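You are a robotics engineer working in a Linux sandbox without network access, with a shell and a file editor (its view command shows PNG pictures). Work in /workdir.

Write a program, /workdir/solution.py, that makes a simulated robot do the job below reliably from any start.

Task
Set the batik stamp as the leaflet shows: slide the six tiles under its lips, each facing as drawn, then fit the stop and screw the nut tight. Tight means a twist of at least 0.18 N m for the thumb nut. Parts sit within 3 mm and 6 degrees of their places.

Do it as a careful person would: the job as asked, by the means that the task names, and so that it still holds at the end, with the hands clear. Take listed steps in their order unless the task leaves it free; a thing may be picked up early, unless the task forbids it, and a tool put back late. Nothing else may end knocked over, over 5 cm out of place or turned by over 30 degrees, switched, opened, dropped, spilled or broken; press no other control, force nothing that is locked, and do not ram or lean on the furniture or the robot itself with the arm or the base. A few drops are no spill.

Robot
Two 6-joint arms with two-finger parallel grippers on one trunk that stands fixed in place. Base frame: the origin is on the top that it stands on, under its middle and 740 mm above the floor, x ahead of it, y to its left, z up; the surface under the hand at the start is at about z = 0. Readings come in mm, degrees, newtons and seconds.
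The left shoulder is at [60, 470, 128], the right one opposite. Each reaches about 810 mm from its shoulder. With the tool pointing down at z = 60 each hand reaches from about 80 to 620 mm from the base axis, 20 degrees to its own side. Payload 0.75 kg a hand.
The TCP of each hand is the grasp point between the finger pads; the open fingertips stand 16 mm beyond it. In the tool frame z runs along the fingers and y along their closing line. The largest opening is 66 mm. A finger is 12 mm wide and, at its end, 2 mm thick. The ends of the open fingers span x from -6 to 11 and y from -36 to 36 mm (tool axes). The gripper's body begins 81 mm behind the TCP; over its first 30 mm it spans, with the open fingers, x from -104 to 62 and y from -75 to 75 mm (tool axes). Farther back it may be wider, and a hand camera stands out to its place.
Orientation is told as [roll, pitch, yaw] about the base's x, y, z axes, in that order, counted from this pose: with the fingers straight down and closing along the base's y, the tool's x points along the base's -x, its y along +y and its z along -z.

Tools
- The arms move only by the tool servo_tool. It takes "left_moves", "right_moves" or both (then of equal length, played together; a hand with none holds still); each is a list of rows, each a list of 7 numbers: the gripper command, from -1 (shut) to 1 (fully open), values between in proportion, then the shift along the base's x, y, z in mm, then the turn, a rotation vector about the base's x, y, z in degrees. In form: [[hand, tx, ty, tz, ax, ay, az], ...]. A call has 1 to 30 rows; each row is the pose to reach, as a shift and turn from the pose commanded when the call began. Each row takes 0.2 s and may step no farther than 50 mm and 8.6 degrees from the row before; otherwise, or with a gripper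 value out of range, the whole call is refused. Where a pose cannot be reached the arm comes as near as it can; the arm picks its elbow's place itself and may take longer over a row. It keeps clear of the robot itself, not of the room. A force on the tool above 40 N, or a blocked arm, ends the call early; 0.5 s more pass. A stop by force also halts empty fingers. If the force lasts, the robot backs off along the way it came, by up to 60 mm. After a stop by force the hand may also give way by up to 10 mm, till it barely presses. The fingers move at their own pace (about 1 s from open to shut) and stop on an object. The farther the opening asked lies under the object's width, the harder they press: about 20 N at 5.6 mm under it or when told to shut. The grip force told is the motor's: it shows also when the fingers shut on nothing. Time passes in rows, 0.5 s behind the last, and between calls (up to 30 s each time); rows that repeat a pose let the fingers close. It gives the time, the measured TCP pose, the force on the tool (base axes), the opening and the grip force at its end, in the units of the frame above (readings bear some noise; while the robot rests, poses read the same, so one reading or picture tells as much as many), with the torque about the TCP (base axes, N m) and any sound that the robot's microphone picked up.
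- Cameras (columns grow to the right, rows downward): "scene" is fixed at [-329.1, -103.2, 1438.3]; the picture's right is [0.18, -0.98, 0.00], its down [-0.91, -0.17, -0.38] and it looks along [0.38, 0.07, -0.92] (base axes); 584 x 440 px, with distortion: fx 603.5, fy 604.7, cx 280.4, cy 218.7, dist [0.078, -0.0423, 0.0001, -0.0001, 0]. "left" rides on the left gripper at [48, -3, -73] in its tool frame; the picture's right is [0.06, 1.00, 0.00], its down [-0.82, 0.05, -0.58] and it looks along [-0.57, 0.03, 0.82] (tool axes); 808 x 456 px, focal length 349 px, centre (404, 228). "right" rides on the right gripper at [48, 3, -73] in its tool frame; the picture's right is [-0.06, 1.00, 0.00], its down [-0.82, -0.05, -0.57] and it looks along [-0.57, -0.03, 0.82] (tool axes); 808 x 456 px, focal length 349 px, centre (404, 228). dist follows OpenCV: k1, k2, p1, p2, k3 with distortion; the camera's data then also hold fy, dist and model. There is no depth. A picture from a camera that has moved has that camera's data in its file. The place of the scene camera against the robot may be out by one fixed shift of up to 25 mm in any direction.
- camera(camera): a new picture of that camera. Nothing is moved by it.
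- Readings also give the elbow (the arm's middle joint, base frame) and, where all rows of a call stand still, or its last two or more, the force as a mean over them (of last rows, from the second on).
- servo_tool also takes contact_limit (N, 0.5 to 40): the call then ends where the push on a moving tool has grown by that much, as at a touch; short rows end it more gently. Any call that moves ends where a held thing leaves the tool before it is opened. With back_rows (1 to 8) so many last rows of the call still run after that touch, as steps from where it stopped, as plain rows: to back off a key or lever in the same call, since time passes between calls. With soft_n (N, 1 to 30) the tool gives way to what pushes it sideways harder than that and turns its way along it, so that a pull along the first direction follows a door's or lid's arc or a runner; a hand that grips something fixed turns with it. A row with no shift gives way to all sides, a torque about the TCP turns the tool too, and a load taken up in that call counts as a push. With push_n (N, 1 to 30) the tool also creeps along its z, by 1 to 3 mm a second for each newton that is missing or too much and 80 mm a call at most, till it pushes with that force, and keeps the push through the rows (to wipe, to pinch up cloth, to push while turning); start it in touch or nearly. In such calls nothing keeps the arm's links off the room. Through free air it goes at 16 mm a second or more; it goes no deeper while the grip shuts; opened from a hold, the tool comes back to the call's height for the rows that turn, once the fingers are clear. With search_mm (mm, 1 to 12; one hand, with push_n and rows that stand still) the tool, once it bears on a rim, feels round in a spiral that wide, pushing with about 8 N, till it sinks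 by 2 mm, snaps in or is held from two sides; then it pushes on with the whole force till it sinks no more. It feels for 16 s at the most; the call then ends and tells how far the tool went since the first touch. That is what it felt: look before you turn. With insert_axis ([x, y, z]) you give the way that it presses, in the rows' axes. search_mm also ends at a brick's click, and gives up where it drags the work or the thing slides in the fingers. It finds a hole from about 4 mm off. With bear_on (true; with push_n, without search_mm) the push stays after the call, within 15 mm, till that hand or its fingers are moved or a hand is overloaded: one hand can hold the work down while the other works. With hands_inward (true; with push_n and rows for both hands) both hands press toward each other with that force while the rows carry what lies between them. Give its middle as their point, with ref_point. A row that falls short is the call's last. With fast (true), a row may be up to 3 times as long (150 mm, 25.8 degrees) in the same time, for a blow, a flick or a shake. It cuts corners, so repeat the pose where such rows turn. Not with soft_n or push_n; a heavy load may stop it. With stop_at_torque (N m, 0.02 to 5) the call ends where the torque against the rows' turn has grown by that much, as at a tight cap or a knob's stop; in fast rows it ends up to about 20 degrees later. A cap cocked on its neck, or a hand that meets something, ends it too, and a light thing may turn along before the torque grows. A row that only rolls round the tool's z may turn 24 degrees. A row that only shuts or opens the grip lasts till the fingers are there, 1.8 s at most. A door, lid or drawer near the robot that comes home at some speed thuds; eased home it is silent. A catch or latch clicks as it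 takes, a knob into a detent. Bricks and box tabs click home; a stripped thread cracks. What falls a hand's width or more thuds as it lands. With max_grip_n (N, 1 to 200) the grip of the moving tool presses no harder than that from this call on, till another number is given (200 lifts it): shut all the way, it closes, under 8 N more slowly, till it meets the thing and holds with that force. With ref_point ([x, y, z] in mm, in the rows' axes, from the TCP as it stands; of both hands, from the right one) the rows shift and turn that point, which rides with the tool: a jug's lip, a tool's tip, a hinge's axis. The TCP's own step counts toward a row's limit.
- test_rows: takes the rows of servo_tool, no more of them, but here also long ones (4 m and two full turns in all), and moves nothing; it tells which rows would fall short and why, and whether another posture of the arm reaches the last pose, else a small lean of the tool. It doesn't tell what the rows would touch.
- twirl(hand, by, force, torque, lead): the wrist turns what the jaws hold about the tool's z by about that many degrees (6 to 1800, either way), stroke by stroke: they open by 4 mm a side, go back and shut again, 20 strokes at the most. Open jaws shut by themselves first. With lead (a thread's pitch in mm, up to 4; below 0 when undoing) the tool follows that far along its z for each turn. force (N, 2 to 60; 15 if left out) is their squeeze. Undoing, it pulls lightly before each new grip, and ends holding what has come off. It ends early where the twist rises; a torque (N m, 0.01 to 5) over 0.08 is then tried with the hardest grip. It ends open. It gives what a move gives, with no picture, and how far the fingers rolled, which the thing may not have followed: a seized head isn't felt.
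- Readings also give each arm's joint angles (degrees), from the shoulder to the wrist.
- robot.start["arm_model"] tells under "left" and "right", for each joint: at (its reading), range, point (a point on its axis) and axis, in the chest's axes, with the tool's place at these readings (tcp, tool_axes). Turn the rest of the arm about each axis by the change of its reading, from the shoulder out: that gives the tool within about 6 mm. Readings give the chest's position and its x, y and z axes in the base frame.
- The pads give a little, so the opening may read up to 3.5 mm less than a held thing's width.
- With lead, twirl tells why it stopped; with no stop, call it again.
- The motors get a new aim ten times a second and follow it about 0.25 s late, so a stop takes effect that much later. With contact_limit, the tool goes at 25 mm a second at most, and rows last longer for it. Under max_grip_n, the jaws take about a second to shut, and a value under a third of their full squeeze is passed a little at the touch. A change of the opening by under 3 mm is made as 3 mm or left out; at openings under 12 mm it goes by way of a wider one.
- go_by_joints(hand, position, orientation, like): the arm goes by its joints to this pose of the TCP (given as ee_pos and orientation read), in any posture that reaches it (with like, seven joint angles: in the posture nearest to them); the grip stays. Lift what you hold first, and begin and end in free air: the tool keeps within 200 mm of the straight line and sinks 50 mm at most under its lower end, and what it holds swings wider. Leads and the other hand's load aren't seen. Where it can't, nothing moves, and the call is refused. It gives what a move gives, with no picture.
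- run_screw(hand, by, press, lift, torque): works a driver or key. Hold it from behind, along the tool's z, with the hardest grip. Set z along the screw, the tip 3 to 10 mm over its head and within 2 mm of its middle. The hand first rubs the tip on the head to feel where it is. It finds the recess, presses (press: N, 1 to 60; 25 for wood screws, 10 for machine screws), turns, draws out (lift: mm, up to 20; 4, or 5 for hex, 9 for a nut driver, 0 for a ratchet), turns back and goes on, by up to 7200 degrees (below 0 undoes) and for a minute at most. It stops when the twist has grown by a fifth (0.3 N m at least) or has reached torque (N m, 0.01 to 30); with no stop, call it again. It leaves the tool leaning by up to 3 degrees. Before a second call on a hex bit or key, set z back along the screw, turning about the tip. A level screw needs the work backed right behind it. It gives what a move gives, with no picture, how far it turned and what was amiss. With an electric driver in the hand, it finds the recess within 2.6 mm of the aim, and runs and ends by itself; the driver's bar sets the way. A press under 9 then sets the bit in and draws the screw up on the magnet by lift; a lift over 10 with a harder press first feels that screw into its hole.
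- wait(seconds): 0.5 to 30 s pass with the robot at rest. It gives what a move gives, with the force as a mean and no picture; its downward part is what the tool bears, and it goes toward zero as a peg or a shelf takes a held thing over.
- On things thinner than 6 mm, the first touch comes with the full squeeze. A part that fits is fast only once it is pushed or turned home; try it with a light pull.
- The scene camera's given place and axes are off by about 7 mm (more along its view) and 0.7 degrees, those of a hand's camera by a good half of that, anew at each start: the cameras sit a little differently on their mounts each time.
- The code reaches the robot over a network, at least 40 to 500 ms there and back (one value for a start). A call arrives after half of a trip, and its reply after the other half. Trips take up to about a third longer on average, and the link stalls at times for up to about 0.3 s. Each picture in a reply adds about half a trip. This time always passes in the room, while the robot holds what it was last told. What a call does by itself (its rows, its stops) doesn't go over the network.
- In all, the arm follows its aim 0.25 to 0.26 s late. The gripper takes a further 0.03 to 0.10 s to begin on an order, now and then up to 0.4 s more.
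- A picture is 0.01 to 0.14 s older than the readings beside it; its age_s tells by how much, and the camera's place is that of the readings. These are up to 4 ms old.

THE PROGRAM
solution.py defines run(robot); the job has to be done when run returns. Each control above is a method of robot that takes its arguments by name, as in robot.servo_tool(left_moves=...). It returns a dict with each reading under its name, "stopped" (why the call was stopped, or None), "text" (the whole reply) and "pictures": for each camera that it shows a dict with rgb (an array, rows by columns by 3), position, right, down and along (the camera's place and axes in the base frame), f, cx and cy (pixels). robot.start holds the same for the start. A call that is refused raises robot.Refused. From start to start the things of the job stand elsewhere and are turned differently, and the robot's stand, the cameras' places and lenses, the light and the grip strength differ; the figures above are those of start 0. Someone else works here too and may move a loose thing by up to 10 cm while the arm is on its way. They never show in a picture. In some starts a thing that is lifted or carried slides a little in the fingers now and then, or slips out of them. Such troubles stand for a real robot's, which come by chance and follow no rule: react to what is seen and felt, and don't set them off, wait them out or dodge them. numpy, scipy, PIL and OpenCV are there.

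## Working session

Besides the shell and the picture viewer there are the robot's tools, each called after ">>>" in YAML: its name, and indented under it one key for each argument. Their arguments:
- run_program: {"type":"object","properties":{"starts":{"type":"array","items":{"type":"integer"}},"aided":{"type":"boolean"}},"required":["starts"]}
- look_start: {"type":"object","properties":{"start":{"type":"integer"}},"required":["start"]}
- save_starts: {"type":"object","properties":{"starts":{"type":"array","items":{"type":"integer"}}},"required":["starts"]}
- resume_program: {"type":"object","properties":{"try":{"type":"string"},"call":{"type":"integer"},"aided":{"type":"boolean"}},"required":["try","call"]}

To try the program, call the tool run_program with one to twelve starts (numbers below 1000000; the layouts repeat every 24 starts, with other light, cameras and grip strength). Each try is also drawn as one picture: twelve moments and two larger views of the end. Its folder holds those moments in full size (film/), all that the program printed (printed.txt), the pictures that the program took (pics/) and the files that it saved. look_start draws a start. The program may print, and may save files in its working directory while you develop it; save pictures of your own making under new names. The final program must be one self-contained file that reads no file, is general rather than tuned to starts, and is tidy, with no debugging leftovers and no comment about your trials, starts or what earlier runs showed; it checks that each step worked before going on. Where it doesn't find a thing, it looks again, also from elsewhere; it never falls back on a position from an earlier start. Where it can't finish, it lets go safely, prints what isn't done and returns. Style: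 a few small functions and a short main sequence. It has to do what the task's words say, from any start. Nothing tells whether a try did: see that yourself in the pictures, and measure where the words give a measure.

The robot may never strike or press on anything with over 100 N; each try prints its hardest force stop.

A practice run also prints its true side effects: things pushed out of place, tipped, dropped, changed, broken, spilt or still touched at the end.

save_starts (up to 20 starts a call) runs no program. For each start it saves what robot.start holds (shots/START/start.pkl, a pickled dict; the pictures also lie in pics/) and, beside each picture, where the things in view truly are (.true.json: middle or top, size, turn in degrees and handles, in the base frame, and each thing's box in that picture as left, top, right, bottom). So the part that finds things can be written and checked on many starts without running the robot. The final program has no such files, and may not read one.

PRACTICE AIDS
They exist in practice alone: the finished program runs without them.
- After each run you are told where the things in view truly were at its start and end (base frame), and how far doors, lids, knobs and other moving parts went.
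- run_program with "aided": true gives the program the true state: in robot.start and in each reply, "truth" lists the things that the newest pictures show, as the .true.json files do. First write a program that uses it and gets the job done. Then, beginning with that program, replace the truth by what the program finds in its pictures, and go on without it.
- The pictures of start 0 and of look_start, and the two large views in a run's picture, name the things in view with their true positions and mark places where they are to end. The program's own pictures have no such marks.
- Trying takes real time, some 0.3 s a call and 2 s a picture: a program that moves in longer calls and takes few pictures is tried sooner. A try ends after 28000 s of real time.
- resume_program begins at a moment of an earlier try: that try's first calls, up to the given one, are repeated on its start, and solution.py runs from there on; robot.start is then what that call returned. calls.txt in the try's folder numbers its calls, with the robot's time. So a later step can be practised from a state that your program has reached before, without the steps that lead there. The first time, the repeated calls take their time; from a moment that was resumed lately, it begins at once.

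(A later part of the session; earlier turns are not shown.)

```bash
cd /workdir && cat src/g_look.py src/h_job.py dev/trace.py
```

```text
# ---------------------------------------------------------------- looking

def park(bench, arm):
    home = arm.aloft(-25 if arm.side == "left" else 25)
    if abs(arm.q - home).max() > 8:
        arm.move(*route(bench, arm, home))


def go(bench, arm, q):
    """Takes an arm to a posture, with the other one out of the way."""
    park(bench, bench.arms[arm is bench.arms[0]])
    arm.move(*route(bench, arm, q))


def bearing(arm, point):
    x, y = point[:2] - SHOULDER[arm.side][:2]
    return np.degrees(np.arctan2(y, x))


def swing(arm, out=150, first=-5):
    """Swings an arm over its side of the table and yields a picture at each stop."""
    for waist in range(first, 135, 33):
        arm.move(arm.aloft(waist if arm.side == "right" else -waist, out))
        yield arm.picture()
    arm.move(arm.aloft(-25 if arm.side == "left" else 25))


def sweep(bench, out=150, first=-5):
    """Looks for loose parts all over the table."""
    for arm in bench.arms:
        park(bench, arm)
    for arm in bench.arms:
        for view in swing(arm, out, first):
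            bench.notice(view)


def find_roughly(bench):
    """The stamp's and the leaflet's rough poses, from the scene camera or else from the hands."""
    stamp = leaflet = (None, 0.3)
    scene = [View(bench.robot.camera(camera="scene")["pictures"]["scene"])]
    for views in (scene, [View(bench.robot.start["pictures"]["scene"])], *map(swing, bench.arms)):
        for view in views:
            stamp = max(stamp, view.locate(stamp_probes(), view.orange()), key=lambda pair: pair[1])
            leaflet = max(leaflet, view.locate(leaflet_probes(), view.printed()), key=lambda pair: pair[1])
        if stamp[1] > 0.55 and leaflet[1] > 0.5:
            break
    if stamp[0] is None or leaflet[0] is None:
        raise Failed("the stamp or the leaflet was not found")
    return stamp[0], leaflet[0]


def sight_stamp(bench, arm, rough):
    """Looks at the whole stamp from above, from several places if need be, and gives the best fit."""
    far = norm(rough[:2, 3] - SHOULDER[arm.side][:2])
    for aside, short in ((0, 200), (-10, 300), (10, 130), (20, 250), (-20, 180)):
        arm.move(arm.aloft(bearing(arm, rough[:, 3]) + aside, np.clip(far - short, 150, 310)))
        view = arm.picture()
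        seen, _ = view.locate(stamp_probes(), view.orange())
        guesses = [inv(view.pose) @ seen @ flat(x, 0, yaw) for x in (-12, 0, 12) for yaw in (0, 180)]
        fit = view.best_fit(STAMP, guesses, (20, 20, 20, 3, 3, 3), (10, 6, 4, 3, 2, 2))
        if fit.share > 0.76 and fit.matched > 290 and norm((seen - rough)[:2, 3]) < 130:
            return fit
    return None


def survey(bench):
    """Finds the stamp, the leaflet and the parts, and calibrates both arms on the stamp."""
    for arm in bench.arms:
        lifted = raised(arm, arm.q, 335, 400)
        arm.move(*[lifted] * int(within_limits(lifted)), arm.aloft(0))
        if not any(arm.find_fingers(view) for view in swing(arm, first=-5)):
            raise Failed(f"the {arm.side} camera does not show its fingers")
    rough, leaflet = find_roughly(bench)
    known = False
    for arm in sorted(bench.arms, key=lambda arm: norm(rough[:2, 3] - SHOULDER[arm.side][:2])):
        fit = sight_stamp(bench, arm, rough)
        if fit and not known:
            flipped = (inv(rough) @ arm.pose @ arm.mount @ fit.pose)[0, 0] < 0
            bench.state[12:], known = (*rough[:2, 3], yaw_of(rough) + 180 * flipped), True
        if fit:
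            bench.calibrate(arm, fit)
        arm.move(arm.aloft(-25 if arm.side == "left" else 25))
    if not known:
        raise Failed("the stamp was not seen clearly")
    bench.leaflet = shift(*(bench.stamp - rough)[:2, 3]) @ leaflet
    sweep(bench)


def measure(bench, arm, part, any_way):
    """Looks at a loose part and gives it as it stands now, or None if it isn't there."""
    view = arm.picture()
    if any_way:
        places = [spot for spot, _ in view.blobs(part.kind) if part.apart(spot) < 45] or [part.pose[:, 3]]
        turns = range(0, 360 if part.kind is STOP else part.kind.alike, 30)
        guesses = [flat(*spot[:2], yaw) for spot in places for yaw in turns]
    else:
        guesses = [part.pose @ shift(x, y) for x, y in ((0, 0), (4, 4), (4, -4), (-4, 4), (-4, -4))]
    fit = view.best_fit(part.kind.shape, [inv(view.pose) @ guess for guess in guesses], (10, 10, 6, 0.5, 0.5, 20))
    found = fit.share > 0.55 and fit.matched > 25
    if found:
        bench.calibrate(arm, fit, stamp=False)
        view.pose = arm.pose @ arm.mount
    bench.parts = [other for other in bench.parts if other is not part]
    bench.notice(view)
    if not found:
        bench.parts = [other for other in bench.parts if other.kind is not part.kind or other.apart(part.pose[:, 3]) > 25]
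        return None
    pose = view.pose @ fit.pose
    part = Part(part.kind, flat(*pose[:2, 3], yaw_of(pose), pose[2, 3]))
    bench.add(part)
    return part


def viewpoints(bench, point):
    """Arms and postures from which a hand camera sees a point well, the easiest first."""
    distance, options = bench.obstacles(), []
    for arm, height, yaw, tilt in itertools.product(bench.arms, (115, 170, 240), (0, 45, -45, 90, -90), (0, 18, 36)):
        pose = flat(*point[:2], bearing(arm, point), point[2]) @ turn("y", -tilt) @ flat(0, 0, yaw, height) @ DOWN
        q = inverse(arm.side, pose)
        if within_limits(q, 6) and bench.in_the_clear((pose @ arm.mount)[:3, 3], [point + (0, 0, 8)])[0]:
            cost = height / 10 + abs(yaw) / 10 + tilt / 2 + abs(q - arm.q).max() / 12
            options.append((cost + 3 * max(0, 25 - room(arm, q, 66, distance)), arm, q))
    return [option[1:] for option in sorted(options, key=lambda option: option[0]) if option[0] < 110]


def find(bench, kind, near):
    """A close look at a loose part of this kind. Searches the table again if none is where it was."""
    for search in (None, (150, -5), (320, 10), (240, -20)):
        if search:
            sweep(bench, *search)
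        for _ in range(4):
            for part in sorted((p for p in bench.parts if p.kind is kind), key=lambda p: p.apart(near) + p.vague / 2)[:1]:
                for arm, q in viewpoints(bench, part.pose[:3, 3])[:1]:
                    arm.jaw = 1.0
                    go(bench, arm, q)
                    seen = measure(bench, arm, part, any_way=True)
                    if seen:
                        return seen
                bench.parts = [other for other in bench.parts if other is not part]
    raise Failed(f"no {kind.name} was found")


def look_at_held(arm):
    """A picture, from which the pose of the part in the fingers is measured again."""
    view = arm.picture()
    pads = shift(z=arm.kind.grip_at + 4)
    guesses = [inv(arm.mount) @ as_pose(np.array([x, 0, z, 0, 0, 0.0])) @ arm.held for x, z in ((0, 0), (4, 0), (-4, 0), (0, 5))]
    fit = view.best_fit(arm.kind.shape, guesses, (3, 3, 3, 2, 3, 3))
    if fit.share < 0.4 or arm.gap < arm.kind.width - 6:
        raise Failed(f"the {arm.kind.name} is no longer in the hand")
    arm.held = arm.mount @ fit.pose
    return view


def stamp_in(bench, arm, view):
    """The stamp's pose as this arm sees it from close by."""
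    half = arm.kind.half if arm.kind else (0, 0, 0)
    row = bench.fixtures()[-1:] * (bench.tiles_set > 0)
    blockers = [(inv(view.pose) @ pose, np.add(size, 1.5)) for pose, size, _ in row]
    blockers += [(inv(arm.mount) @ arm.held @ shift(z=half[2]), np.add(half, 1.5))] if arm.kind else []
    guesses = [inv(view.pose) @ bench.stamp @ shift(x, y) for x, y in ((0, 0), (3, 3), (3, -3), (-3, 3), (-3, -3))]
    fit = view.best_fit(STAMP, guesses, (4, 4, 2, 0.4, 0.4, 1), blockers=blockers)
    if fit.share < 0.5 or fit.matched < 20:
        raise Failed("the stamp was not seen from close by")
    bench.calibrate(arm, fit)
    return arm.pose @ arm.mount @ fit.pose

# ---------------------------------------------------------------- the job

ROUGH, FINE = np.array([2.5, 2.5, 2.5, 2, 2, 2.5]), np.array([1.5, 1.5, 1, 2, 2, 2.5])


def lift(arm, height=HOVER):
    arm.move(arm.posture(shift(z=height) @ arm.pose), mm=20)


def let_go(arm):
    """Opens the fingers without dragging the part, and rises."""
    arm.relax()
    arm.set_gap(arm.kind.width + SPARE)
    arm.kind = arm.held = None
    lift(arm)


def pick_up(bench, part, plan):
    """Takes a part from the table. Tells whether it is in the hand."""
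    arm, kind = plan.arm, part.kind
    arm.jaw = (kind.width + SPARE) / 33 - 1
    go(bench, arm, arm.posture(shift(z=HOVER) @ part.pose @ plan.grasp))
    seen = measure(bench, arm, part, any_way=False)
    if not seen or part.apart(seen.pose[:, 3]) > 12:
        return False
    target = seen.pose @ plan.grasp
    arm.settle(shift(z=2 * kind.half[2] - kind.grip_at + 8) @ target, ROUGH)
    arm.move(arm.posture(target), mm=12)
    arm.settle(target, FINE, tries=3)
    arm.set_gap(0)
    arm.kind, arm.held = kind, inv(arm.pose) @ seen.pose
    if abs(arm.gap - kind.width + 1) > 4:
        let_go(arm)
        return False
    bench.parts.remove(seen)
    lift(arm)
    look_at_held(arm)
    return True


def put_down(bench, arm, pose):
    """Stands the held part on the table."""
    go(bench, arm, arm.posture(shift(z=HOVER) @ pose @ inv(arm.held)))
    look_at_held(arm)
    arm.settle(shift(z=8) @ pose, ROUGH)
    arm.drive([arm.posture(shift(z=-4) @ pose @ inv(arm.held))], mm=6, relax=False)
    bench.add(Part(arm.kind, pose))
    let_go(arm)


def fetch(bench, kind, place):
    """Brings a part of this kind into a hand that can set it, by way of regrasps if need be."""
    settings = ways_to_set(bench, kind, place)
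    if not settings:
        raise Failed(f"no arm can bring the {kind.name} to its place")
    near = SHOULDER[easiest(settings).arm.side]
    for _ in range(8):
        part = find(bench, kind, near)
        plan = plan_for(bench, part, settings)
        if not plan.arm:
            raise Failed(f"the {kind.name} can't be grasped")
        if pick_up(bench, part, plan):
            if plan.final:
                return plan
            put_down(bench, plan.arm, plan.goal)
            near = plan.goal[:, 3]
    raise Failed(f"the {kind.name} could not be picked up")


def hover_over(bench, arm, goal, rise, tolerance):
    """Holds the part where a nod of the shoulder brings it to a goal in the stamp. Gives the stamp's pose."""
    for _ in range(5):
        stamp = stamp_in(bench, arm, look_at_held(arm))
        above = forward(arm.side, arm.nodded(arm.posture(stamp @ goal @ inv(arm.held)), rise)) @ arm.held
        if (abs(as_step(inv(above) @ arm.pose @ arm.held)) < 1.3 * np.array(tolerance)).all():
            break
        arm.settle(above, tolerance)
    return stamp


def held_in(stamp, arm):
    return as_step(inv(stamp) @ arm.pose @ arm.held)


def press_down(arm, depth):
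    arm.drive([arm.nodded(arm.q, -depth)], mm=5, relax=False)


def set_tile(bench, kind, yaw):
    plan = fetch(bench, kind, flat(ENTRY, 0, yaw, FLOOR))
    arm = plan.arm
    go(bench, arm, arm.posture(bench.stamp @ shift(z=38) @ plan.goal @ inv(arm.held)))
    stamp = stamp_in(bench, arm, look_at_held(arm))
    arm.settle(stamp @ shift(z=31) @ plan.goal, (2, 2, 3, 2, 2, 2))
    for _ in range(4):
        arm.move(arm.nodded(arm.posture(stamp @ plan.goal @ inv(arm.held)), 9), mm=10)
        stamp = hover_over(bench, arm, plan.goal, 9, (1.5, 0.3, 2, 1.2, 2, 0.8))
        press_down(arm, held_in(stamp, arm)[2] - FLOOR + 4)
        stamp = stamp_in(bench, arm, look_at_held(arm))
        if held_in(stamp, arm)[2] < FLOOR + 1.2:
            break
    for extra in (0, 4, 8):
        way = SEAT - held_in(stamp, arm)[0] - extra - 5 * (bench.tiles_set == 5)
        if way > -2:
            break
        arm.drive([arm.posture(stamp @ shift(x, 0, -4) @ inv(stamp) @ arm.pose) for x in (0, way)], mm=6, relax=False)
        if held_in(stamp, arm)[0] < SEAT + 1.5:
            break
    bench.tiles_set += 1
    stamp = stamp_in(bench, arm, look_at_held(arm))
    let_go(arm)


def run(robot):
    bench = Bench(robot)
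    try:
        survey(bench)
        for kind, yaw in DESIGN:
            set_tile(bench, kind, yaw)
    except Failed as why:
        print(why)

# ---- development hooks
import time as _time
np.set_printoptions(precision=1,suppress=True,linewidth=200,floatmode='fixed')
_log=open('trace.txt','w'); _depth=[0]; _clock=[0.0]; _pics=[0]
def _p(*a): print(f'{_clock[0]:6.1f}',' '*_depth[0],*a,file=_log,flush=True)
def _f(x):
    if isinstance(x,np.ndarray): return str(as_step(x)) if x.shape==(4,4) else str(x)
    if isinstance(x,Arm): return x.side
    if isinstance(x,Kind): return x.name
    if isinstance(x,Part): return f'<{x.kind.name} {x.pose[:3,3]} {yaw_of(x.pose):.0f}>'
    if isinstance(x,Plan): return f'<{x.arm and x.arm.side} g{_f(x.grasp)} to {_f(x.goal)} {x.final} {x.effort:.0f}>'
    if isinstance(x,Fit): return f'<fit {x.matched} {x.share:.2f}>'
    if isinstance(x,(Bench,View)): return ''
    if isinstance(x,float): return f'{x:.1f}'
    return str(x)
def _wrap(owner,name,before=True,after=None):
    get=owner.get if isinstance(owner,dict) else lambda n: getattr(owner,n,None)
    fn=get(name)
    if fn is None: return
    def w(*a,**k):
        if before: _p(name,*map(_f,a))
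        _depth[0]+=1
        try: r=fn(*a,**k)
        except Exception as e: _depth[0]-=1; _p(name,'RAISED',repr(e)); raise
        _depth[0]-=1
        if after: _p('=',name,after(r,*a))
        return r
    if isinstance(owner,dict): owner[name]=w
    else: setattr(owner,name,w)
_G=globals()
_take=Arm.take
def take(self,reply): _take(self,reply); _clock[0]=reply['clock']
Arm.take=take
_picture=Arm.picture
def picture(self):
    v=_picture(self); _pics[0]+=1; return v
Arm.picture=picture
_best=View.best_fit; _fits=[]
def best_fit(self,shape,guesses,spread,*a,**k):
    f=_best(self,shape,guesses,spread,*a,**k); name=[n for n,s in [('stamp',STAMP),('fingers',FINGERS)]+[(x.name,x.shape) for x in KINDS] if s is shape]
    _p('fit',*name,f'pic{_pics[0]}',_f(f),as_step(inv(guesses[0])@f.pose)); _fits.append((_pics[0],name[0] if name else '',f.pose,k.get('blockers',())))
    import pickle; pickle.dump(_fits,open('fits.pkl','wb')); return f
View.best_fit=best_fit
_move=Arm.move
def move(self,*stops,**k):
    d=stops[-1]-[self.q,*stops][-2]; _move(self,*stops,**k)
    with np.printoptions(precision=2): _p('move',len(stops),d,'short',stops[-1]-self.q,'play',self.play)
Arm.move=move
_F=lambda arm: f"F{np.array(arm.reply[arm.side+'_force'])} gap {arm.gap}"
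_wrap(Arm,'settle',False,lambda r,s,g,*a:f'{r} {as_step(inv(g)@s.pose@(np.eye(4) if s.held is None else s.held))}')
_wrap(Arm,'set_gap',False,lambda r,s,*a:_F(s))
for _n in 'set_tile fit_stop screw_nut put_down let_go sweep hover_over'.split(): _wrap(_G,_n)
_wrap(_G,'survey',True,lambda r,b:f'{b.state} '+' '.join(map(_f,b.parts)))
for _n in 'find plan_for pick_up measure'.split(): _wrap(_G,_n,False,lambda r,*a:_f(r))
_wrap(_G,'press_down',False,lambda r,arm,d:f'{d:.1f} {_F(arm)}')
_wrap(_G,'held_in',False,lambda r,s,arm:f'{r} {_F(arm)}')
_wrap(_G,'look_at_held',False,lambda r,arm:_f(turn("y",180)@arm.held))
_wrap(_G,'stamp_in',False,lambda r,b,arm,v:f'held at {as_step(inv(r)@arm.pose@arm.held)}' if arm.kind else '')
```

```bash
cd /workdir && ls runs/009_start53 runs/009_start53/pics | head -40; wc runs/009_start53/trace.txt; grep -v "^ *[0-9.]* *move" runs/009_start53/trace.txt | cut -c1-190 | head -120
```

```text
runs/009_start53:
calls.txt
film
film.png
fits.pkl
pics
printed.txt
solution.py
trace.txt

runs/009_start53/pics:
000_left.json
000_left.png
000_right.json
000_right.png
000_scene.json
000_scene.png
004_left.json
004_left.png
008_right.json
008_right.png
009_scene.json
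009_scene.png
011_right.json
011_right.png
015_left.json
015_left.png
019_left.json
019_left.png
022_left.json
022_left.png
024_left.json
024_left.png
027_left.json
027_left.png
029_left.json
029_left.png
033_right.json
033_right.png
036_right.json
  403  6131 34843 runs/009_start53/trace.txt
   0.0  survey 
   6.6   fit fingers pic1 <fit 68 0.97> [ 7.6  1.3  1.6 -0.0 -0.0  0.0]
  12.3   fit fingers pic2 <fit 70 1.00> [ 7.5  8.2  2.4  0.0 -0.0 -0.0]
  17.9   fit stamp pic3 <fit 450 0.98> [28.8  1.7  8.5 -1.8  2.0  3.1]
  25.7   fit stamp pic4 <fit 416 0.90> [13.7 -5.5  0.5 -3.8 -1.0  3.2]
  29.9   sweep 
  69.9  = survey [ -0.6  -0.0  -0.4   3.3   1.0   1.7  -0.0   0.3   0.2  -2.1   1.2   0.2 135.4 -98.3 270.1] <flower tile [ 87.8 105.9   0.0] 0> <shoot tile [124.7 167.9   0.0] 0> <shoot til
  69.9  set_tile  shoot tile 0
  75.1     fit shoot tile pic15 <fit 130 0.67> [ -0.1   0.4   0.9  -0.1  -0.0 158.7]
  75.1    = measure <shoot tile [-37.3 150.8   0.4] 159>
  75.1   = find <shoot tile [-37.3 150.8   0.4] 159>
  75.1   = plan_for <left g[  3.0   0.0  28.0   0.0 180.0   0.0] to [260.0   0.0   0.0  -0.0  -0.0 -90.0] False 39>
  79.2     fit shoot tile pic16 <fit 154 0.80> [-0.2  0.0  2.4 -0.1 -0.2 -0.4]
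  79.2    = measure <shoot tile [-37.1 149.6   1.5] 158>
  81.6    = settle True [-0.5 -0.5 -0.6  0.1  0.2  0.1]
  83.8    = settle True [ 1.1 -0.7 -0.6 -0.2  0.1  0.0]
  85.2    = set_gap F[0.9 1.4 0.4] gap 29.1
  87.4     fit shoot tile pic17 <fit 148 0.79> [ 0.0 -0.3  1.4  0.7 -2.0 -0.3]
  87.4    = look_at_held [ -2.4   0.2 -27.3   0.5  -1.9  -0.1]
  87.4   = pick_up True
  87.4   put_down  left [260.0   0.0   0.0  -0.0  -0.0 -90.0]
  96.0     fit shoot tile pic18 <fit 157 0.81> [-0.1  0.1  0.1  0.2  0.1 -0.0]
  96.0    = look_at_held [ -2.6   0.3 -27.2   0.7  -1.8  -0.2]
  98.3    = settle True [-0.6 -1.3 -0.1  0.0 -0.3 -0.2]
 100.3    let_go left
 102.5     = set_gap F[-0.4  1.3  0.7] gap 45.1
 107.2     fit shoot tile pic19 <fit 160 0.81> [ -0.6  -0.3   1.1  -0.0   0.0 -89.9]
 107.2    = measure <shoot tile [262.2  -1.9   0.5] -90>
 107.2   = find <shoot tile [262.2  -1.9   0.5] -90>
 107.2   = plan_for <right g[  -3.0    0.0   28.0 -180.0    0.0    0.0] to [83.0  0.0 67.0  0.0  0.0  0.0] True 1>
 119.5     fit shoot tile pic20 <fit 175 0.89> [ 6.4 -1.2  0.8  0.0  0.3 -0.6]
 119.5    = measure <shoot tile [261.5  -8.2   0.3] -90>
 121.8    = settle True [-0.4  0.9 -0.5  0.4  0.9 -1.5]
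 125.9    = settle True [-0.0 -0.4 -0.4  0.2 -0.4  0.1]
 127.6    = set_gap F[-2.1 -4.4  0.5] gap 29.1
 129.8     fit shoot tile pic21 <fit 165 0.84> [ 0.2  0.6 -0.1  0.1  0.8 -0.1]
 129.8    = look_at_held [  -3.6   -0.1  -28.5    0.6    0.2 -179.9]
 129.8   = pick_up True
 133.7    fit shoot tile pic22 <fit 138 0.86> [ 0.1  0.0 -0.1  0.1 -0.4 -0.1]
 133.7   = look_at_held [ -3.7  -0.1 -28.6  -0.1  -0.1 180.0]
 133.7    fit stamp pic22 <fit 297 0.99> [ 1.9  2.0  0.1 -0.0  0.1 -0.1]
 133.7   = stamp_in held at [ 81.0  -2.1 115.1   0.6   0.9   0.1]
 136.1   = settle True [0.0 0.3 2.6 0.8 0.2 0.6]
 138.3   hover_over  right [83.0  0.0 67.0  0.0  0.0  0.0] 9 (1.5, 0.3, 2, 1.2, 2, 0.8)
 138.3     fit shoot tile pic23 <fit 147 0.85> [ 0.1  0.0  0.1  0.0  0.0 -0.0]
 138.3    = look_at_held [ -3.7  -0.1 -28.6  -0.1  -0.0 180.0]
 138.3     fit stamp pic23 <fit 334 0.98> [-0.4  0.3 -0.4 -0.0 -0.0 -0.1]
 138.3    = stamp_in held at [80.0 -0.4 76.8  0.4  2.0  0.0]
 144.5    = settle True [-1.2 -0.1  0.9  0.4  0.7 -0.1]
 144.5     fit shoot tile pic24 <fit 148 0.87> [ 0.0 -0.0  0.0 -0.0 -0.0  0.0]
 144.5    = look_at_held [ -3.7  -0.1 -28.5  -0.1  -0.1 180.0]
 144.5     fit stamp pic24 <fit 328 0.97> [-0.7  0.0 -0.5 -0.1 -0.0 -0.0]
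 144.5    = stamp_in held at [79.6  0.5 76.9  0.9  2.4 -0.0]
 144.5   = held_in [79.6  0.5 76.9  0.9  2.4 -0.0] F[ 0.9  3.7 -0.6] gap 29.1
 147.3   = press_down 13.9 F[-2.3 -7.4 14.1] gap 29.1
 147.3    fit shoot tile pic25 <fit 150 0.88> [-0.0 -0.1 -0.0 -0.1 -0.0  0.0]
 147.3   = look_at_held [  -3.7   -0.0  -28.6   -0.0    0.3 -180.0]
 147.3    fit stamp pic25 <fit 282 0.96> [ 0.0  0.2 -0.5  0.0  0.0 -0.0]
 147.3   = stamp_in held at [80.8 -0.2 65.9  0.1  0.2  0.3]
 147.3   = held_in [80.8 -0.2 65.9  0.1  0.2  0.3] F[-2.3 -7.4 14.1] gap 29.1
 147.3   = held_in [80.8 -0.2 65.9  0.1  0.2  0.3] F[-2.3 -7.4 14.1] gap 29.1
 151.1   = held_in [46.2  0.1 66.2  0.5  0.6  0.5] F[-1.8 -9.6 13.7] gap 29.1
 151.1    fit shoot tile pic26 <fit 144 0.85> [ 0.1  0.1  0.2  0.1 -0.2 -0.1]
 151.1   = look_at_held [ -3.8  -0.1 -28.4   0.3  -0.2 180.0]
 151.1    fit stamp pic26 <fit 280 0.96> [ 0.2 -0.1 -0.1 -0.0  0.2 -0.0]
 151.1   = stamp_in held at [44.7  0.5 66.1  0.6  0.2  0.5]
 151.1   let_go right
 154.0    = set_gap F[ 0.2 -0.2 -0.2] gap 45.1
 156.2  set_tile  flower tile 0
 160.3     fit flower tile pic27 <fit 196 0.90> [-0.6 -0.6 -0.4 -0.1  0.2 13.5]
 160.3    = measure <flower tile [   6.1 -147.5   -0.4] 14>
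 160.3   = find <flower tile [   6.1 -147.5   -0.4] 14>
 160.3   = plan_for <right g[  3.0   0.0  28.0   0.0 180.0   0.0] to [ 83.0   0.0  67.0   0.0   0.0 180.0] True 24>
 168.5     fit flower tile pic28 <fit 208 0.87> [ 0.4 -1.1  0.6  0.0 -0.1 -0.2]
 168.5    = measure <flower tile [   6.8 -148.5    0.2] 13>
 170.9    = settle True [ 2.1 -0.9  0.5  0.2 -1.7 -0.8]
 174.9    = settle True [ 0.1  0.1  0.3 -0.0  0.3  0.7]
 176.4    = set_gap F[ 0.0  0.2 -0.6] gap 29.1
 178.6     fit flower tile pic29 <fit 185 0.90> [ 0.1 -0.5  0.3 -0.5 -0.5 -0.7]
 178.6    = look_at_held [ -2.4  -0.3 -27.6  -0.4  -0.9  -0.1]
 178.6   = pick_up True
 183.9    fit flower tile pic30 <fit 193 0.91> [-0.3  0.2  0.2  0.4  0.4  0.0]
 183.9   = look_at_held [ -2.7  -0.1 -27.4  -0.1  -0.5  -0.0]
 183.9    fit stamp pic30 <fit 309 0.98> [ 0.5 -0.0  0.3 -0.0 -0.0 -0.0]
 183.9   = stamp_in held at [  81.9   -2.2   99.8    1.3   -3.1 -179.5]
 186.4   = settle True [-0.0  1.1  2.1  1.4  0.9  1.2]
 188.6   hover_over  right [ 83.0   0.0  67.0   0.0   0.0 180.0] 9 (1.5, 0.3, 2, 1.2, 2, 0.8)
 188.6     fit flower tile pic31 <fit 206 0.95> [-0.1  0.1  0.0  0.2  0.2  0.1]
 188.6    = look_at_held [ -2.8  -0.1 -27.4   0.1  -0.4   0.1]
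 188.6     fit stamp pic31 <fit 301 0.96> [-0.9  0.1 -0.1  0.1 -0.1 -0.0]
 188.6    = stamp_in held at [  81.9    0.8   73.8   -1.7   -0.1 -179.8]
 188.6   = held_in [  81.9    0.8   73.8   -1.7   -0.1 -179.8] F[ 0.7  0.9 -2.5] gap 29.1
 191.4   = press_down 10.8 F[-1.9 -2.7  7.6] gap 29.1
 191.4    fit flower tile pic32 <fit 191 0.97> [ 0.1 -0.0  0.0 -0.0 -0.3 -0.0]
 191.4   = look_at_held [ -2.7  -0.1 -27.4   0.1  -0.7   0.1]
 191.4    fit stamp pic32 <fit 235 0.97> [ 3.0 -0.0 -0.2  0.1 -0.0 -0.0]
 191.4   = stamp_in held at [  78.1    0.1   66.1   -0.3   -0.9 -179.8]
 191.4   = held_in [  78.1    0.1   66.1   -0.3   -0.9 -179.8] F[-1.9 -2.7  7.6] gap 29.1
 191.4   = held_in [  78.1    0.1   66.1   -0.3   -0.9 -179.8] F[-1.9 -2.7  7.6] gap 29.1
 195.1   = held_in [ 48.2   0.4  66.3   1.2   0.9 179.8] F[-0.8 -8.9 10.7] gap 29.1
 195.1    fit flower tile pic33 <fit 207 0.97> [-0.2 -0.1  0.1 -0.3  0.4 -0.1]
 195.1   = look_at_held [ -2.8  -0.2 -27.3  -0.2  -0.2  -0.0]
 195.1    fit stamp pic33 <fit 249 0.96> [-1.1  0.1 -0.3  0.0 -0.1 -0.0]
 195.1   = stamp_in held at [ 51.3   0.4  66.0   0.4   0.2 179.7]
 195.1   let_go right
 197.9    = set_gap F[ 0.9  0.2 -0.1] gap 45.1
 200.1  set_tile  fish tile 0
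 203.5     fit fish tile pic34 <fit 160 0.91> [  0.4  -0.0  -0.1  -0.2  -0.1 159.1]
 203.5    = measure <fish tile [ 279.9 -234.5   -0.1] 159>
 203.5   = find <fish tile [ 279.9 -234.5   -0.1] 159>
 203.5   = plan_for <right g[  -3.0    0.0   28.0 -180.0    0.0    0.0] to [83.0  0.0 67.0  0.0  0.0  0.0] True 32>
 207.6     fit fish tile pic35 <fit 146 0.83> [ 0.3  0.6  0.3 -0.0  0.3  0.2]
 207.6    = measure <fish tile [ 279.4 -234.9    0.2] 159>
 210.0    = settle True [-0.4 -1.5  1.1  0.3 -0.3 -0.1]
 212.2    = settle True [-0.0 -0.5 -0.8 -0.1  0.1  0.1]
 213.4    = set_gap F[2.1 0.8 1.2] gap 29.1
 215.7     fit fish tile pic36 <fit 129 0.83> [-0.3  0.6  0.1  0.0  0.5 -0.4]
 215.7    = look_at_held [ -2.6  -0.2 -28.7  -0.9   0.3 179.7]
 215.7   = pick_up True
 223.0    fit fish tile pic37 <fit 131 0.87> [ 0.1 -0.0  0.1 -0.1 -0.2  0.1]
```

```bash
cd /workdir && grep -v "^ *[0-9.]* *move" runs/009_start53/trace.txt | grep -v "  fit " | cut -c1-170 | tail -72 | grep -E "held at|held_in|press|settle|set_tile"; echo; tail -32 runs/009_start56/trace.txt | cut -c1-220; cat runs/009_start56/printed.txt; tail -8 runs/009_start56/calls.txt | cut -c1-250
```

```text
 287.3  set_tile  flower tile 0
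 309.3    = settle True [ 0.6  1.1 -0.9  0.0 -0.1 -0.7]
 313.4    = settle True [ 0.5  1.0  0.5 -0.0 -0.7 -0.4]
 322.1   = stamp_in held at [  78.7    1.4  117.5   -3.0    0.0 -179.5]
 324.4   = settle True [-0.4  0.2  2.3  0.5 -0.5  0.4]
 326.6    = stamp_in held at [  80.6   -0.4   77.7   -4.3    0.9 -179.5]
 330.9    = settle True [-0.2 -0.2 -0.7 -0.1 -0.8 -0.1]
 330.9    = stamp_in held at [  80.3    0.6   75.1   -3.9    1.0 -179.9]
 330.9   = held_in [  80.3    0.6   75.1   -3.9    1.0 -179.9] F[ 0.9  3.4 -1.3] gap 29.1
 333.7   = press_down 12.1 F[-3.1 -8.0 11.4] gap 29.1
 333.7   = stamp_in held at [  81.9    0.2   66.2    0.8   -0.1 -179.7]
 333.7   = held_in [  81.9    0.2   66.2    0.8   -0.1 -179.7] F[-3.1 -8.0 11.4] gap 29.1
 333.7   = held_in [  81.9    0.2   66.2    0.8   -0.1 -179.7] F[-3.1 -8.0 11.4] gap 29.1
 337.3   = held_in [  49.4    0.0   66.2    0.3    0.1 -179.5] F[ -1.2 -11.3  16.7] gap 29.1
 337.3   = stamp_in held at [  47.2    0.3   65.9   -0.5   -0.0 -179.4]
 342.3  set_tile  shoot tile 180
 364.8    = settle True [-1.6 -0.0 -0.5 -0.1  0.7 -0.9]
 372.7    = settle True [ 1.2  0.2  0.9  0.9 -0.2 -0.3]
 381.4   = stamp_in held at [  81.0    0.4  111.9    2.3   -0.6 -179.8]
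 385.6   = settle True [-0.2 -0.1  0.6 -0.1 -1.1 -0.3]
 387.8    = stamp_in held at [  81.8    1.0   74.5   -1.6    0.6 -179.6]
 390.4    = settle True [ 0.2  0.0 -1.0  0.3  0.2  0.4]
 390.4    = stamp_in held at [  80.3    0.5   75.2   -2.5    0.6 -179.6]
 390.4   = held_in [  80.3    0.5   75.2   -2.5    0.6 -179.6] F[ 0.3  3.9 -1.5] gap 29.1
 393.0   = press_down 12.2 F[ -3.3 -12.0  17.5] gap 29.1
 393.0   = stamp_in held at [  79.5    1.0   71.6  -12.8   -0.2 -179.0]
 393.0   = held_in [  79.5    1.0   71.6  -12.8   -0.2 -179.0] F[ -3.3 -12.0  17.5] gap 29.1
 395.4    = stamp_in held at [ 80.1   1.4  73.4   2.6  -0.8 179.9]
 399.6    = settle True [-0.5  0.1  0.9  0.1  0.8 -0.1]
 399.6    = stamp_in held at [ 81.6   0.5  76.7   1.1  -0.7 179.9]
 399.6   = held_in [ 81.6   0.5  76.7   1.1  -0.7 179.9] F[ 2.0  3.2 -2.7] gap 29.1
 402.2   = press_down 13.7 F[-1.2 -7.7  7.9] gap 29.1
 402.2   = stamp_in held at [  80.8    0.4   66.4    1.9   -0.2 -180.0]
 402.2   = held_in [  80.8    0.4   66.4    1.9   -0.2 -180.0] F[-1.2 -7.7  7.9] gap 29.1
 402.2   = held_in [  80.8    0.4   66.4    1.9   -0.2 -180.0] F[-1.2 -7.7  7.9] gap 29.1
 406.0   = held_in [  49.5    0.3   65.9    3.3    0.0 -179.9] F[ -3.8 -22.9  18.5] gap 29.1
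 406.0   = stamp_in held at [  48.5    0.7   65.7   -0.7    0.1 -179.8]

  96.5   = held_in [85.3  0.1 66.3  0.3 -0.1  0.2] F[-0.4  3.6  5.3] gap 29.1
  96.5   = held_in [85.3  0.1 66.3  0.3 -0.1  0.2] F[-0.4  3.6  5.3] gap 29.1
 100.2   = held_in [50.8  0.3 66.0  0.4 -1.0  0.0] F[ 1.1 -8.6  4.3] gap 29.1
 100.2   = held_in [50.8  0.3 66.0  0.4 -1.0  0.0] F[ 1.1 -8.6  4.3] gap 29.1
 102.6   = held_in [47.1  0.6 66.1  0.5 -2.0 -0.1] F[ 1.7 -8.8  5.1] gap 29.1
 102.6    fit shoot tile pic21 <fit 161 0.80> [-0.4  0.1  0.3  0.2  1.3  0.0]
 102.6   = look_at_held [ -5.1   0.5 -25.2   1.0   1.4  -0.1]
 102.6    fit stamp pic21 <fit 73 0.70> [ 0.3 -0.2  0.2 -0.1  0.1 -0.3]
 102.6   = stamp_in held at [48.4 -0.0 66.8  0.8 -1.2  0.1]
 102.6   let_go left
 105.2    = set_gap F[ 0.4  3.2 -1.3] gap 45.1
 107.3    move 1 [ 0.00 -2.33 -4.93  0.04  7.26 -0.13] short [-0.02 -0.20 -0.29  0.10  0.08 -0.05] play [0.06 0.51 0.23 0.11 0.21 0.28]
 107.3  set_tile  flower tile 0
 112.0    move 2 [ 53.65 -48.84  13.40   1.05  37.24 -12.04] short [ 0.11  0.64  1.00 -0.31 -0.08  0.58] play [0.06 0.51 0.23 0.06 0.21 0.28]
 115.7    move 1 [ 75.83   2.02  41.68  -0.18 -44.41  -0.40] short [-0.09  0.80 -0.42 -0.10 -0.17  0.22] play [0.20 0.24 0.30 0.11 0.10 0.07]
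 115.7     fit flower tile pic22 <fit 195 0.92> [ 0.4  0.3  0.5  0.1 -0.0 13.3]
 115.7    = measure <flower tile [  22.4 -307.5    0.2] 13>
 115.7   = find <flower tile [  22.4 -307.5    0.2] 13>
 115.7   = plan_for <right g[  3.0   0.0  28.0   0.0 180.0   0.0] to [ 83.0   0.0  67.0   0.0   0.0 180.0] True 24>
 120.3    move 1 [  1.28   4.61   6.61  -0.23 -11.00  89.12] short [-0.75 -0.67  0.27  0.81 -0.28 -1.27] play [0.06 0.24 0.30 0.06 0.10 0.07]
 120.3     fit flower tile pic23 <fit 207 0.87> [-1.2  0.7 -0.5 -0.1 -0.3  0.2]
 120.3    = measure <flower tile [  20.8 -307.2   -0.2] 13>
 122.5     move 1 [-0.09  1.84  2.48  0.64 -4.99 -0.69] short [-0.39  0.06  0.20  0.63 -0.24 -0.57] play [0.22 0.26 0.30 0.31 0.10 0.30]
 122.5    = settle True [-0.8 -0.1 -1.4 -0.0 -0.6 -0.1]
 124.7    move 1 [-0.39  4.91  2.92  0.67 -7.81 -0.64] short [-0.17  0.21 -0.14  0.13  0.06  0.01] play [0.28 0.26 0.30 0.36 0.10 0.30]
 124.7    = settle True [ 0.2 -0.4 -0.1 -0.1 -0.1 -0.3]
 125.8    = set_gap F[-0.3 -0.2  0.2] gap 29.1
 128.0    move 1 [ 0.00 -7.21 -4.95 -0.02 12.16  0.04] short [ 0.10 -0.28 -0.16 -0.09  0.24  0.36] play [0.28 0.26 0.30 0.40 0.10 0.44]
 128.0     fit flower tile pic24 <fit 186 0.88> [-0.2 -0.7  0.6 -0.3 -1.3  0.2]
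 128.0    = look_at_held [ -3.5  -0.3 -27.6  -0.4  -1.4  -0.0]
 128.0   = pick_up True
 131.4  set_tile RAISED Failed('the right arm was stopped: stopped in row 8 (right hand): the held thing left the tool; the commanded pose is now the measured one')
the right arm was stopped: stopped in row 8 (right hand): the held thing left the tool; the commanded pose is now the measured one
65 120.3 s servo_tool
66 120.5 s camera
67 122.5 s servo_tool
68 124.7 s servo_tool
69 125.8 s servo_tool
70 128.0 s servo_tool
71 128.2 s camera
72 131.4 s servo_tool
```

View /workdir/runs/009_start56/film.png

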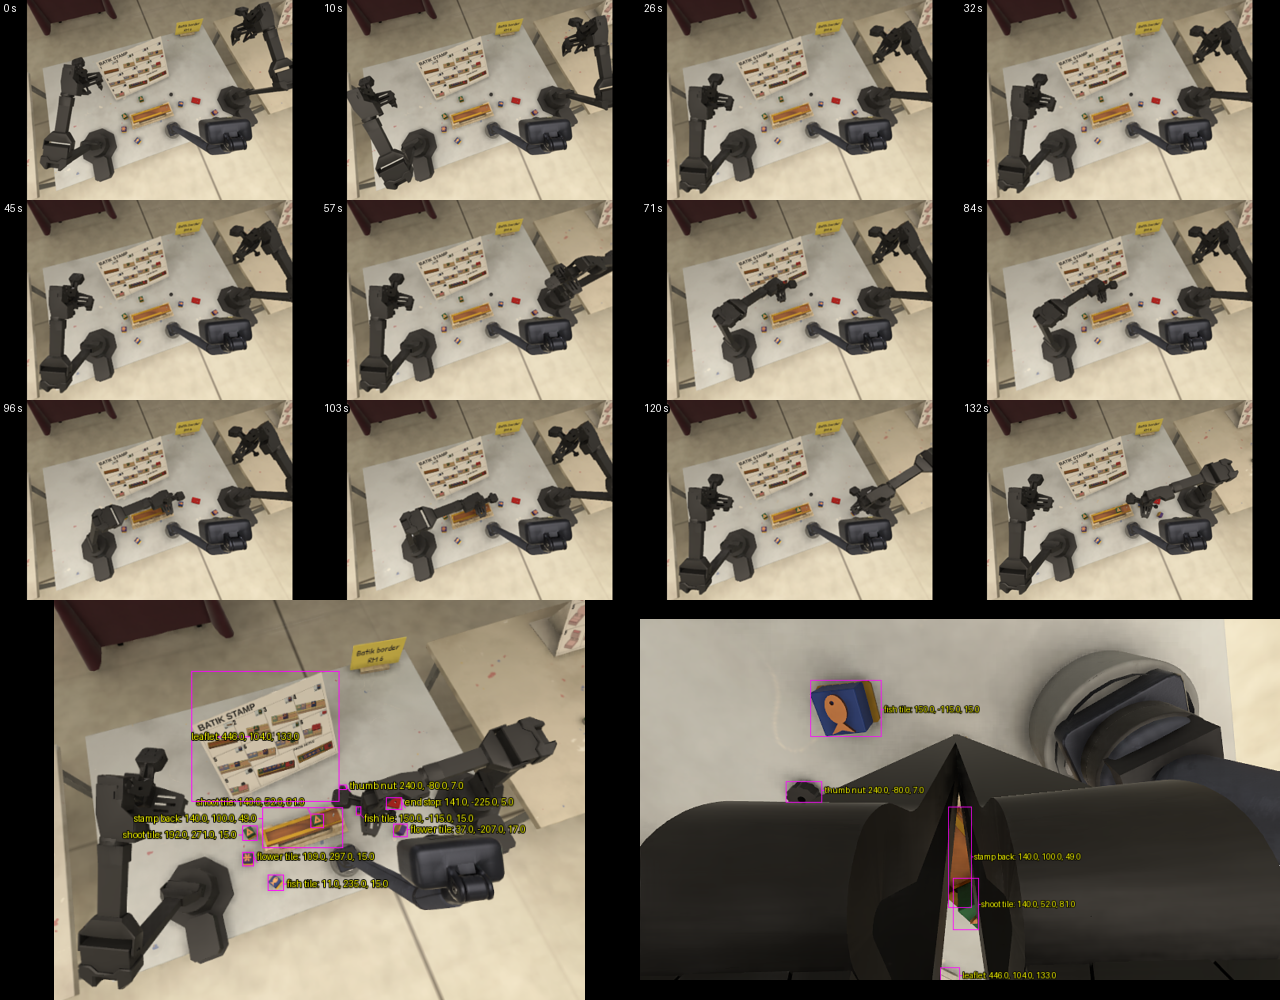

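```bash
cd /workdir && ls runs/009_start56/film runs/009_start56/pics | tail -60 | tr '\n' ' '; cat crop.py; python - <<'E'
from PIL import Image
import glob
for f in sorted(glob.glob('runs/009_start56/film/*'))[-4:]: print(f, Image.open(f).size)
E
```

```text
10_120s.png 11_132s.png  runs/009_start56/pics: 000_left.json 000_left.png 000_right.json 000_right.png 000_scene.json 000_scene.png 003_left.json 003_left.png 007_right.json 007_right.png 008_scene.json 008_scene.png 010_left.json 010_left.png 014_right.json 014_right.png 018_left.json 018_left.png 021_left.json 021_left.png 023_left.json 023_left.png 026_left.json 026_left.png 028_left.json 028_left.png 032_right.json 032_right.png 035_right.json 035_right.png 037_right.json 037_right.png 040_right.json 040_right.png 042_right.json 042_right.png 046_left.json 046_left.png 049_left.json 049_left.png 059_left.json 059_left.png 061_left.json 061_left.png 066_left.json 066_left.png 069_left.json 069_left.png 073_left.json 073_left.png 080_right.json 080_right.png 083_right.json 083_right.png 089_right.json 089_right.png import sys,cv2,numpy as np
# crop.py out cols scale  file:x0,y0,w,h ...
out,cols,sc=sys.argv[1],int(sys.argv[2]),float(sys.argv[3]); ims=[]
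for a in sys.argv[4:]:
    f,b=a.split(':'); x,y,w,h=map(int,b.split(','))
    im=cv2.imread(f)[y:y+h,x:x+w]; im=cv2.resize(im,None,fx=sc,fy=sc,interpolation=cv2.INTER_CUBIC)
    im=(255*(im/255.)**0.8).astype('u1')
    for u in range((x+19)//20*20,x+w,20): X=int((u-x+.5)*sc); cv2.line(im,(X,0),(X,6),(0,0,255)); cv2.putText(im,str(u),(X-12,17),0,0.35,(0,0,255))
    for v in range((y+19)//20*20,y+h,20): Y=int((v-y+.5)*sc); cv2.line(im,(0,Y),(6,Y),(0,0,255)); cv2.putText(im,str(v),(8,Y+4),0,0.35,(0,0,255))
    ims.append(im)
H=max(i.shape[0] for i in ims);W=max(i.shape[1] for i in ims)
ims=[np.pad(i,((0,H-i.shape[0]+4),(0,W-i.shape[1]+4),(0,0))) for i in ims]
while len(ims)%cols: ims.append(np.zeros_like(ims[0]))
cv2.imwrite(out,np.vstack([np.hstack(ims[k:k+cols]) for k in range(0,len(ims),cols)]))
runs/009_start56/film/08_96s.png (640, 400)
runs/009_start56/film/09_103s.png (640, 400)
runs/009_start56/film/10_120s.png (640, 400)
runs/009_start56/film/11_132s.png (640, 400)
```

```bash
cd /workdir && cat build.py lib.py; tail -3 runs/009_start53/calls.txt; cat show.py; ls runs/009_start53/pics/*.png | tail -4; cat runs/009_start53/printed.txt
```

```text
# build.py [dev files...] : concatenates src/[a-y]_*.py and the given dev files into solution.py
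import sys,glob
parts=sorted(glob.glob('src/[a-y]_*.py'))+sys.argv[1:]
open('solution.py','w').write('\n'.join(open(f).read() for f in parts))
import py_compile; py_compile.compile('solution.py',cfile='/tmp/x.pyc',doraise=True)
import glob,pickle,json
exec(''.join(open(f).read() for f in sorted(glob.glob('/workdir/src/[a-y]_*.py'))))
np.set_printoptions(precision=2,suppress=True,linewidth=200,sign=' ',floatmode='fixed')
def rd(r,h):
    T=shift(*r[h+'_ee_pos']); T[:3,:3]=Rotation.from_euler('xyz',r[h+'_orientation'],degrees=True).as_matrix(); return T@DOWN
def draw(v,shape,M,im=None,sc=1,col=(0,255,0),blockers=()):
    if im is None: im=cv2.resize(np.clip(v.rgb[...,::-1],0,255).astype('u1'),None,fx=sc,fy=sc,interpolation=cv2.INTER_CUBIC)
    for u in v.pixels(apply(M,shape.points[v.in_sight(shape,M,blockers)])): cv2.circle(im,tuple(np.rint((u+.5)*sc-.5).astype(int).tolist()),1 if sc>1 else 0,col,-1)
    return im
217 407.6 s servo_tool
218 408.8 s servo_tool
219 411.1 s servo_tool
import sys,cv2,numpy as np
# show.py out cols scale files...
out,cols,sc=sys.argv[1],int(sys.argv[2]),float(sys.argv[3])
ims=[]
for f in sys.argv[4:]:
    im=cv2.imread(f); im=cv2.resize(im,None,fx=sc,fy=sc,interpolation=cv2.INTER_AREA if sc<1 else cv2.INTER_CUBIC)
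    cv2.putText(im,f.split('/')[-1][:-4],(5,18),0,0.55,(0,0,255),2); ims.append(im)
H=max(i.shape[0] for i in ims);W=max(i.shape[1] for i in ims)
ims=[np.pad(i,((0,H-i.shape[0]),(0,W-i.shape[1]),(0,0))) for i in ims]
while len(ims)%cols: ims.append(np.zeros_like(ims[0]))
cv2.imwrite(out,np.vstack([np.hstack(ims[k:k+cols]) for k in range(0,len(ims),cols)]))
runs/009_start53/pics/247_right.png
runs/009_start53/pics/250_right.png
runs/009_start53/pics/252_right.png
runs/009_start53/pics/254_right.png
```

```bash
cd /workdir && python show.py v/a.png 2 1 $(ls runs/009_start53/pics/*.png | tail -6 | sed -n '1p;2p;4p;6p')
```

```text
(no output)
```

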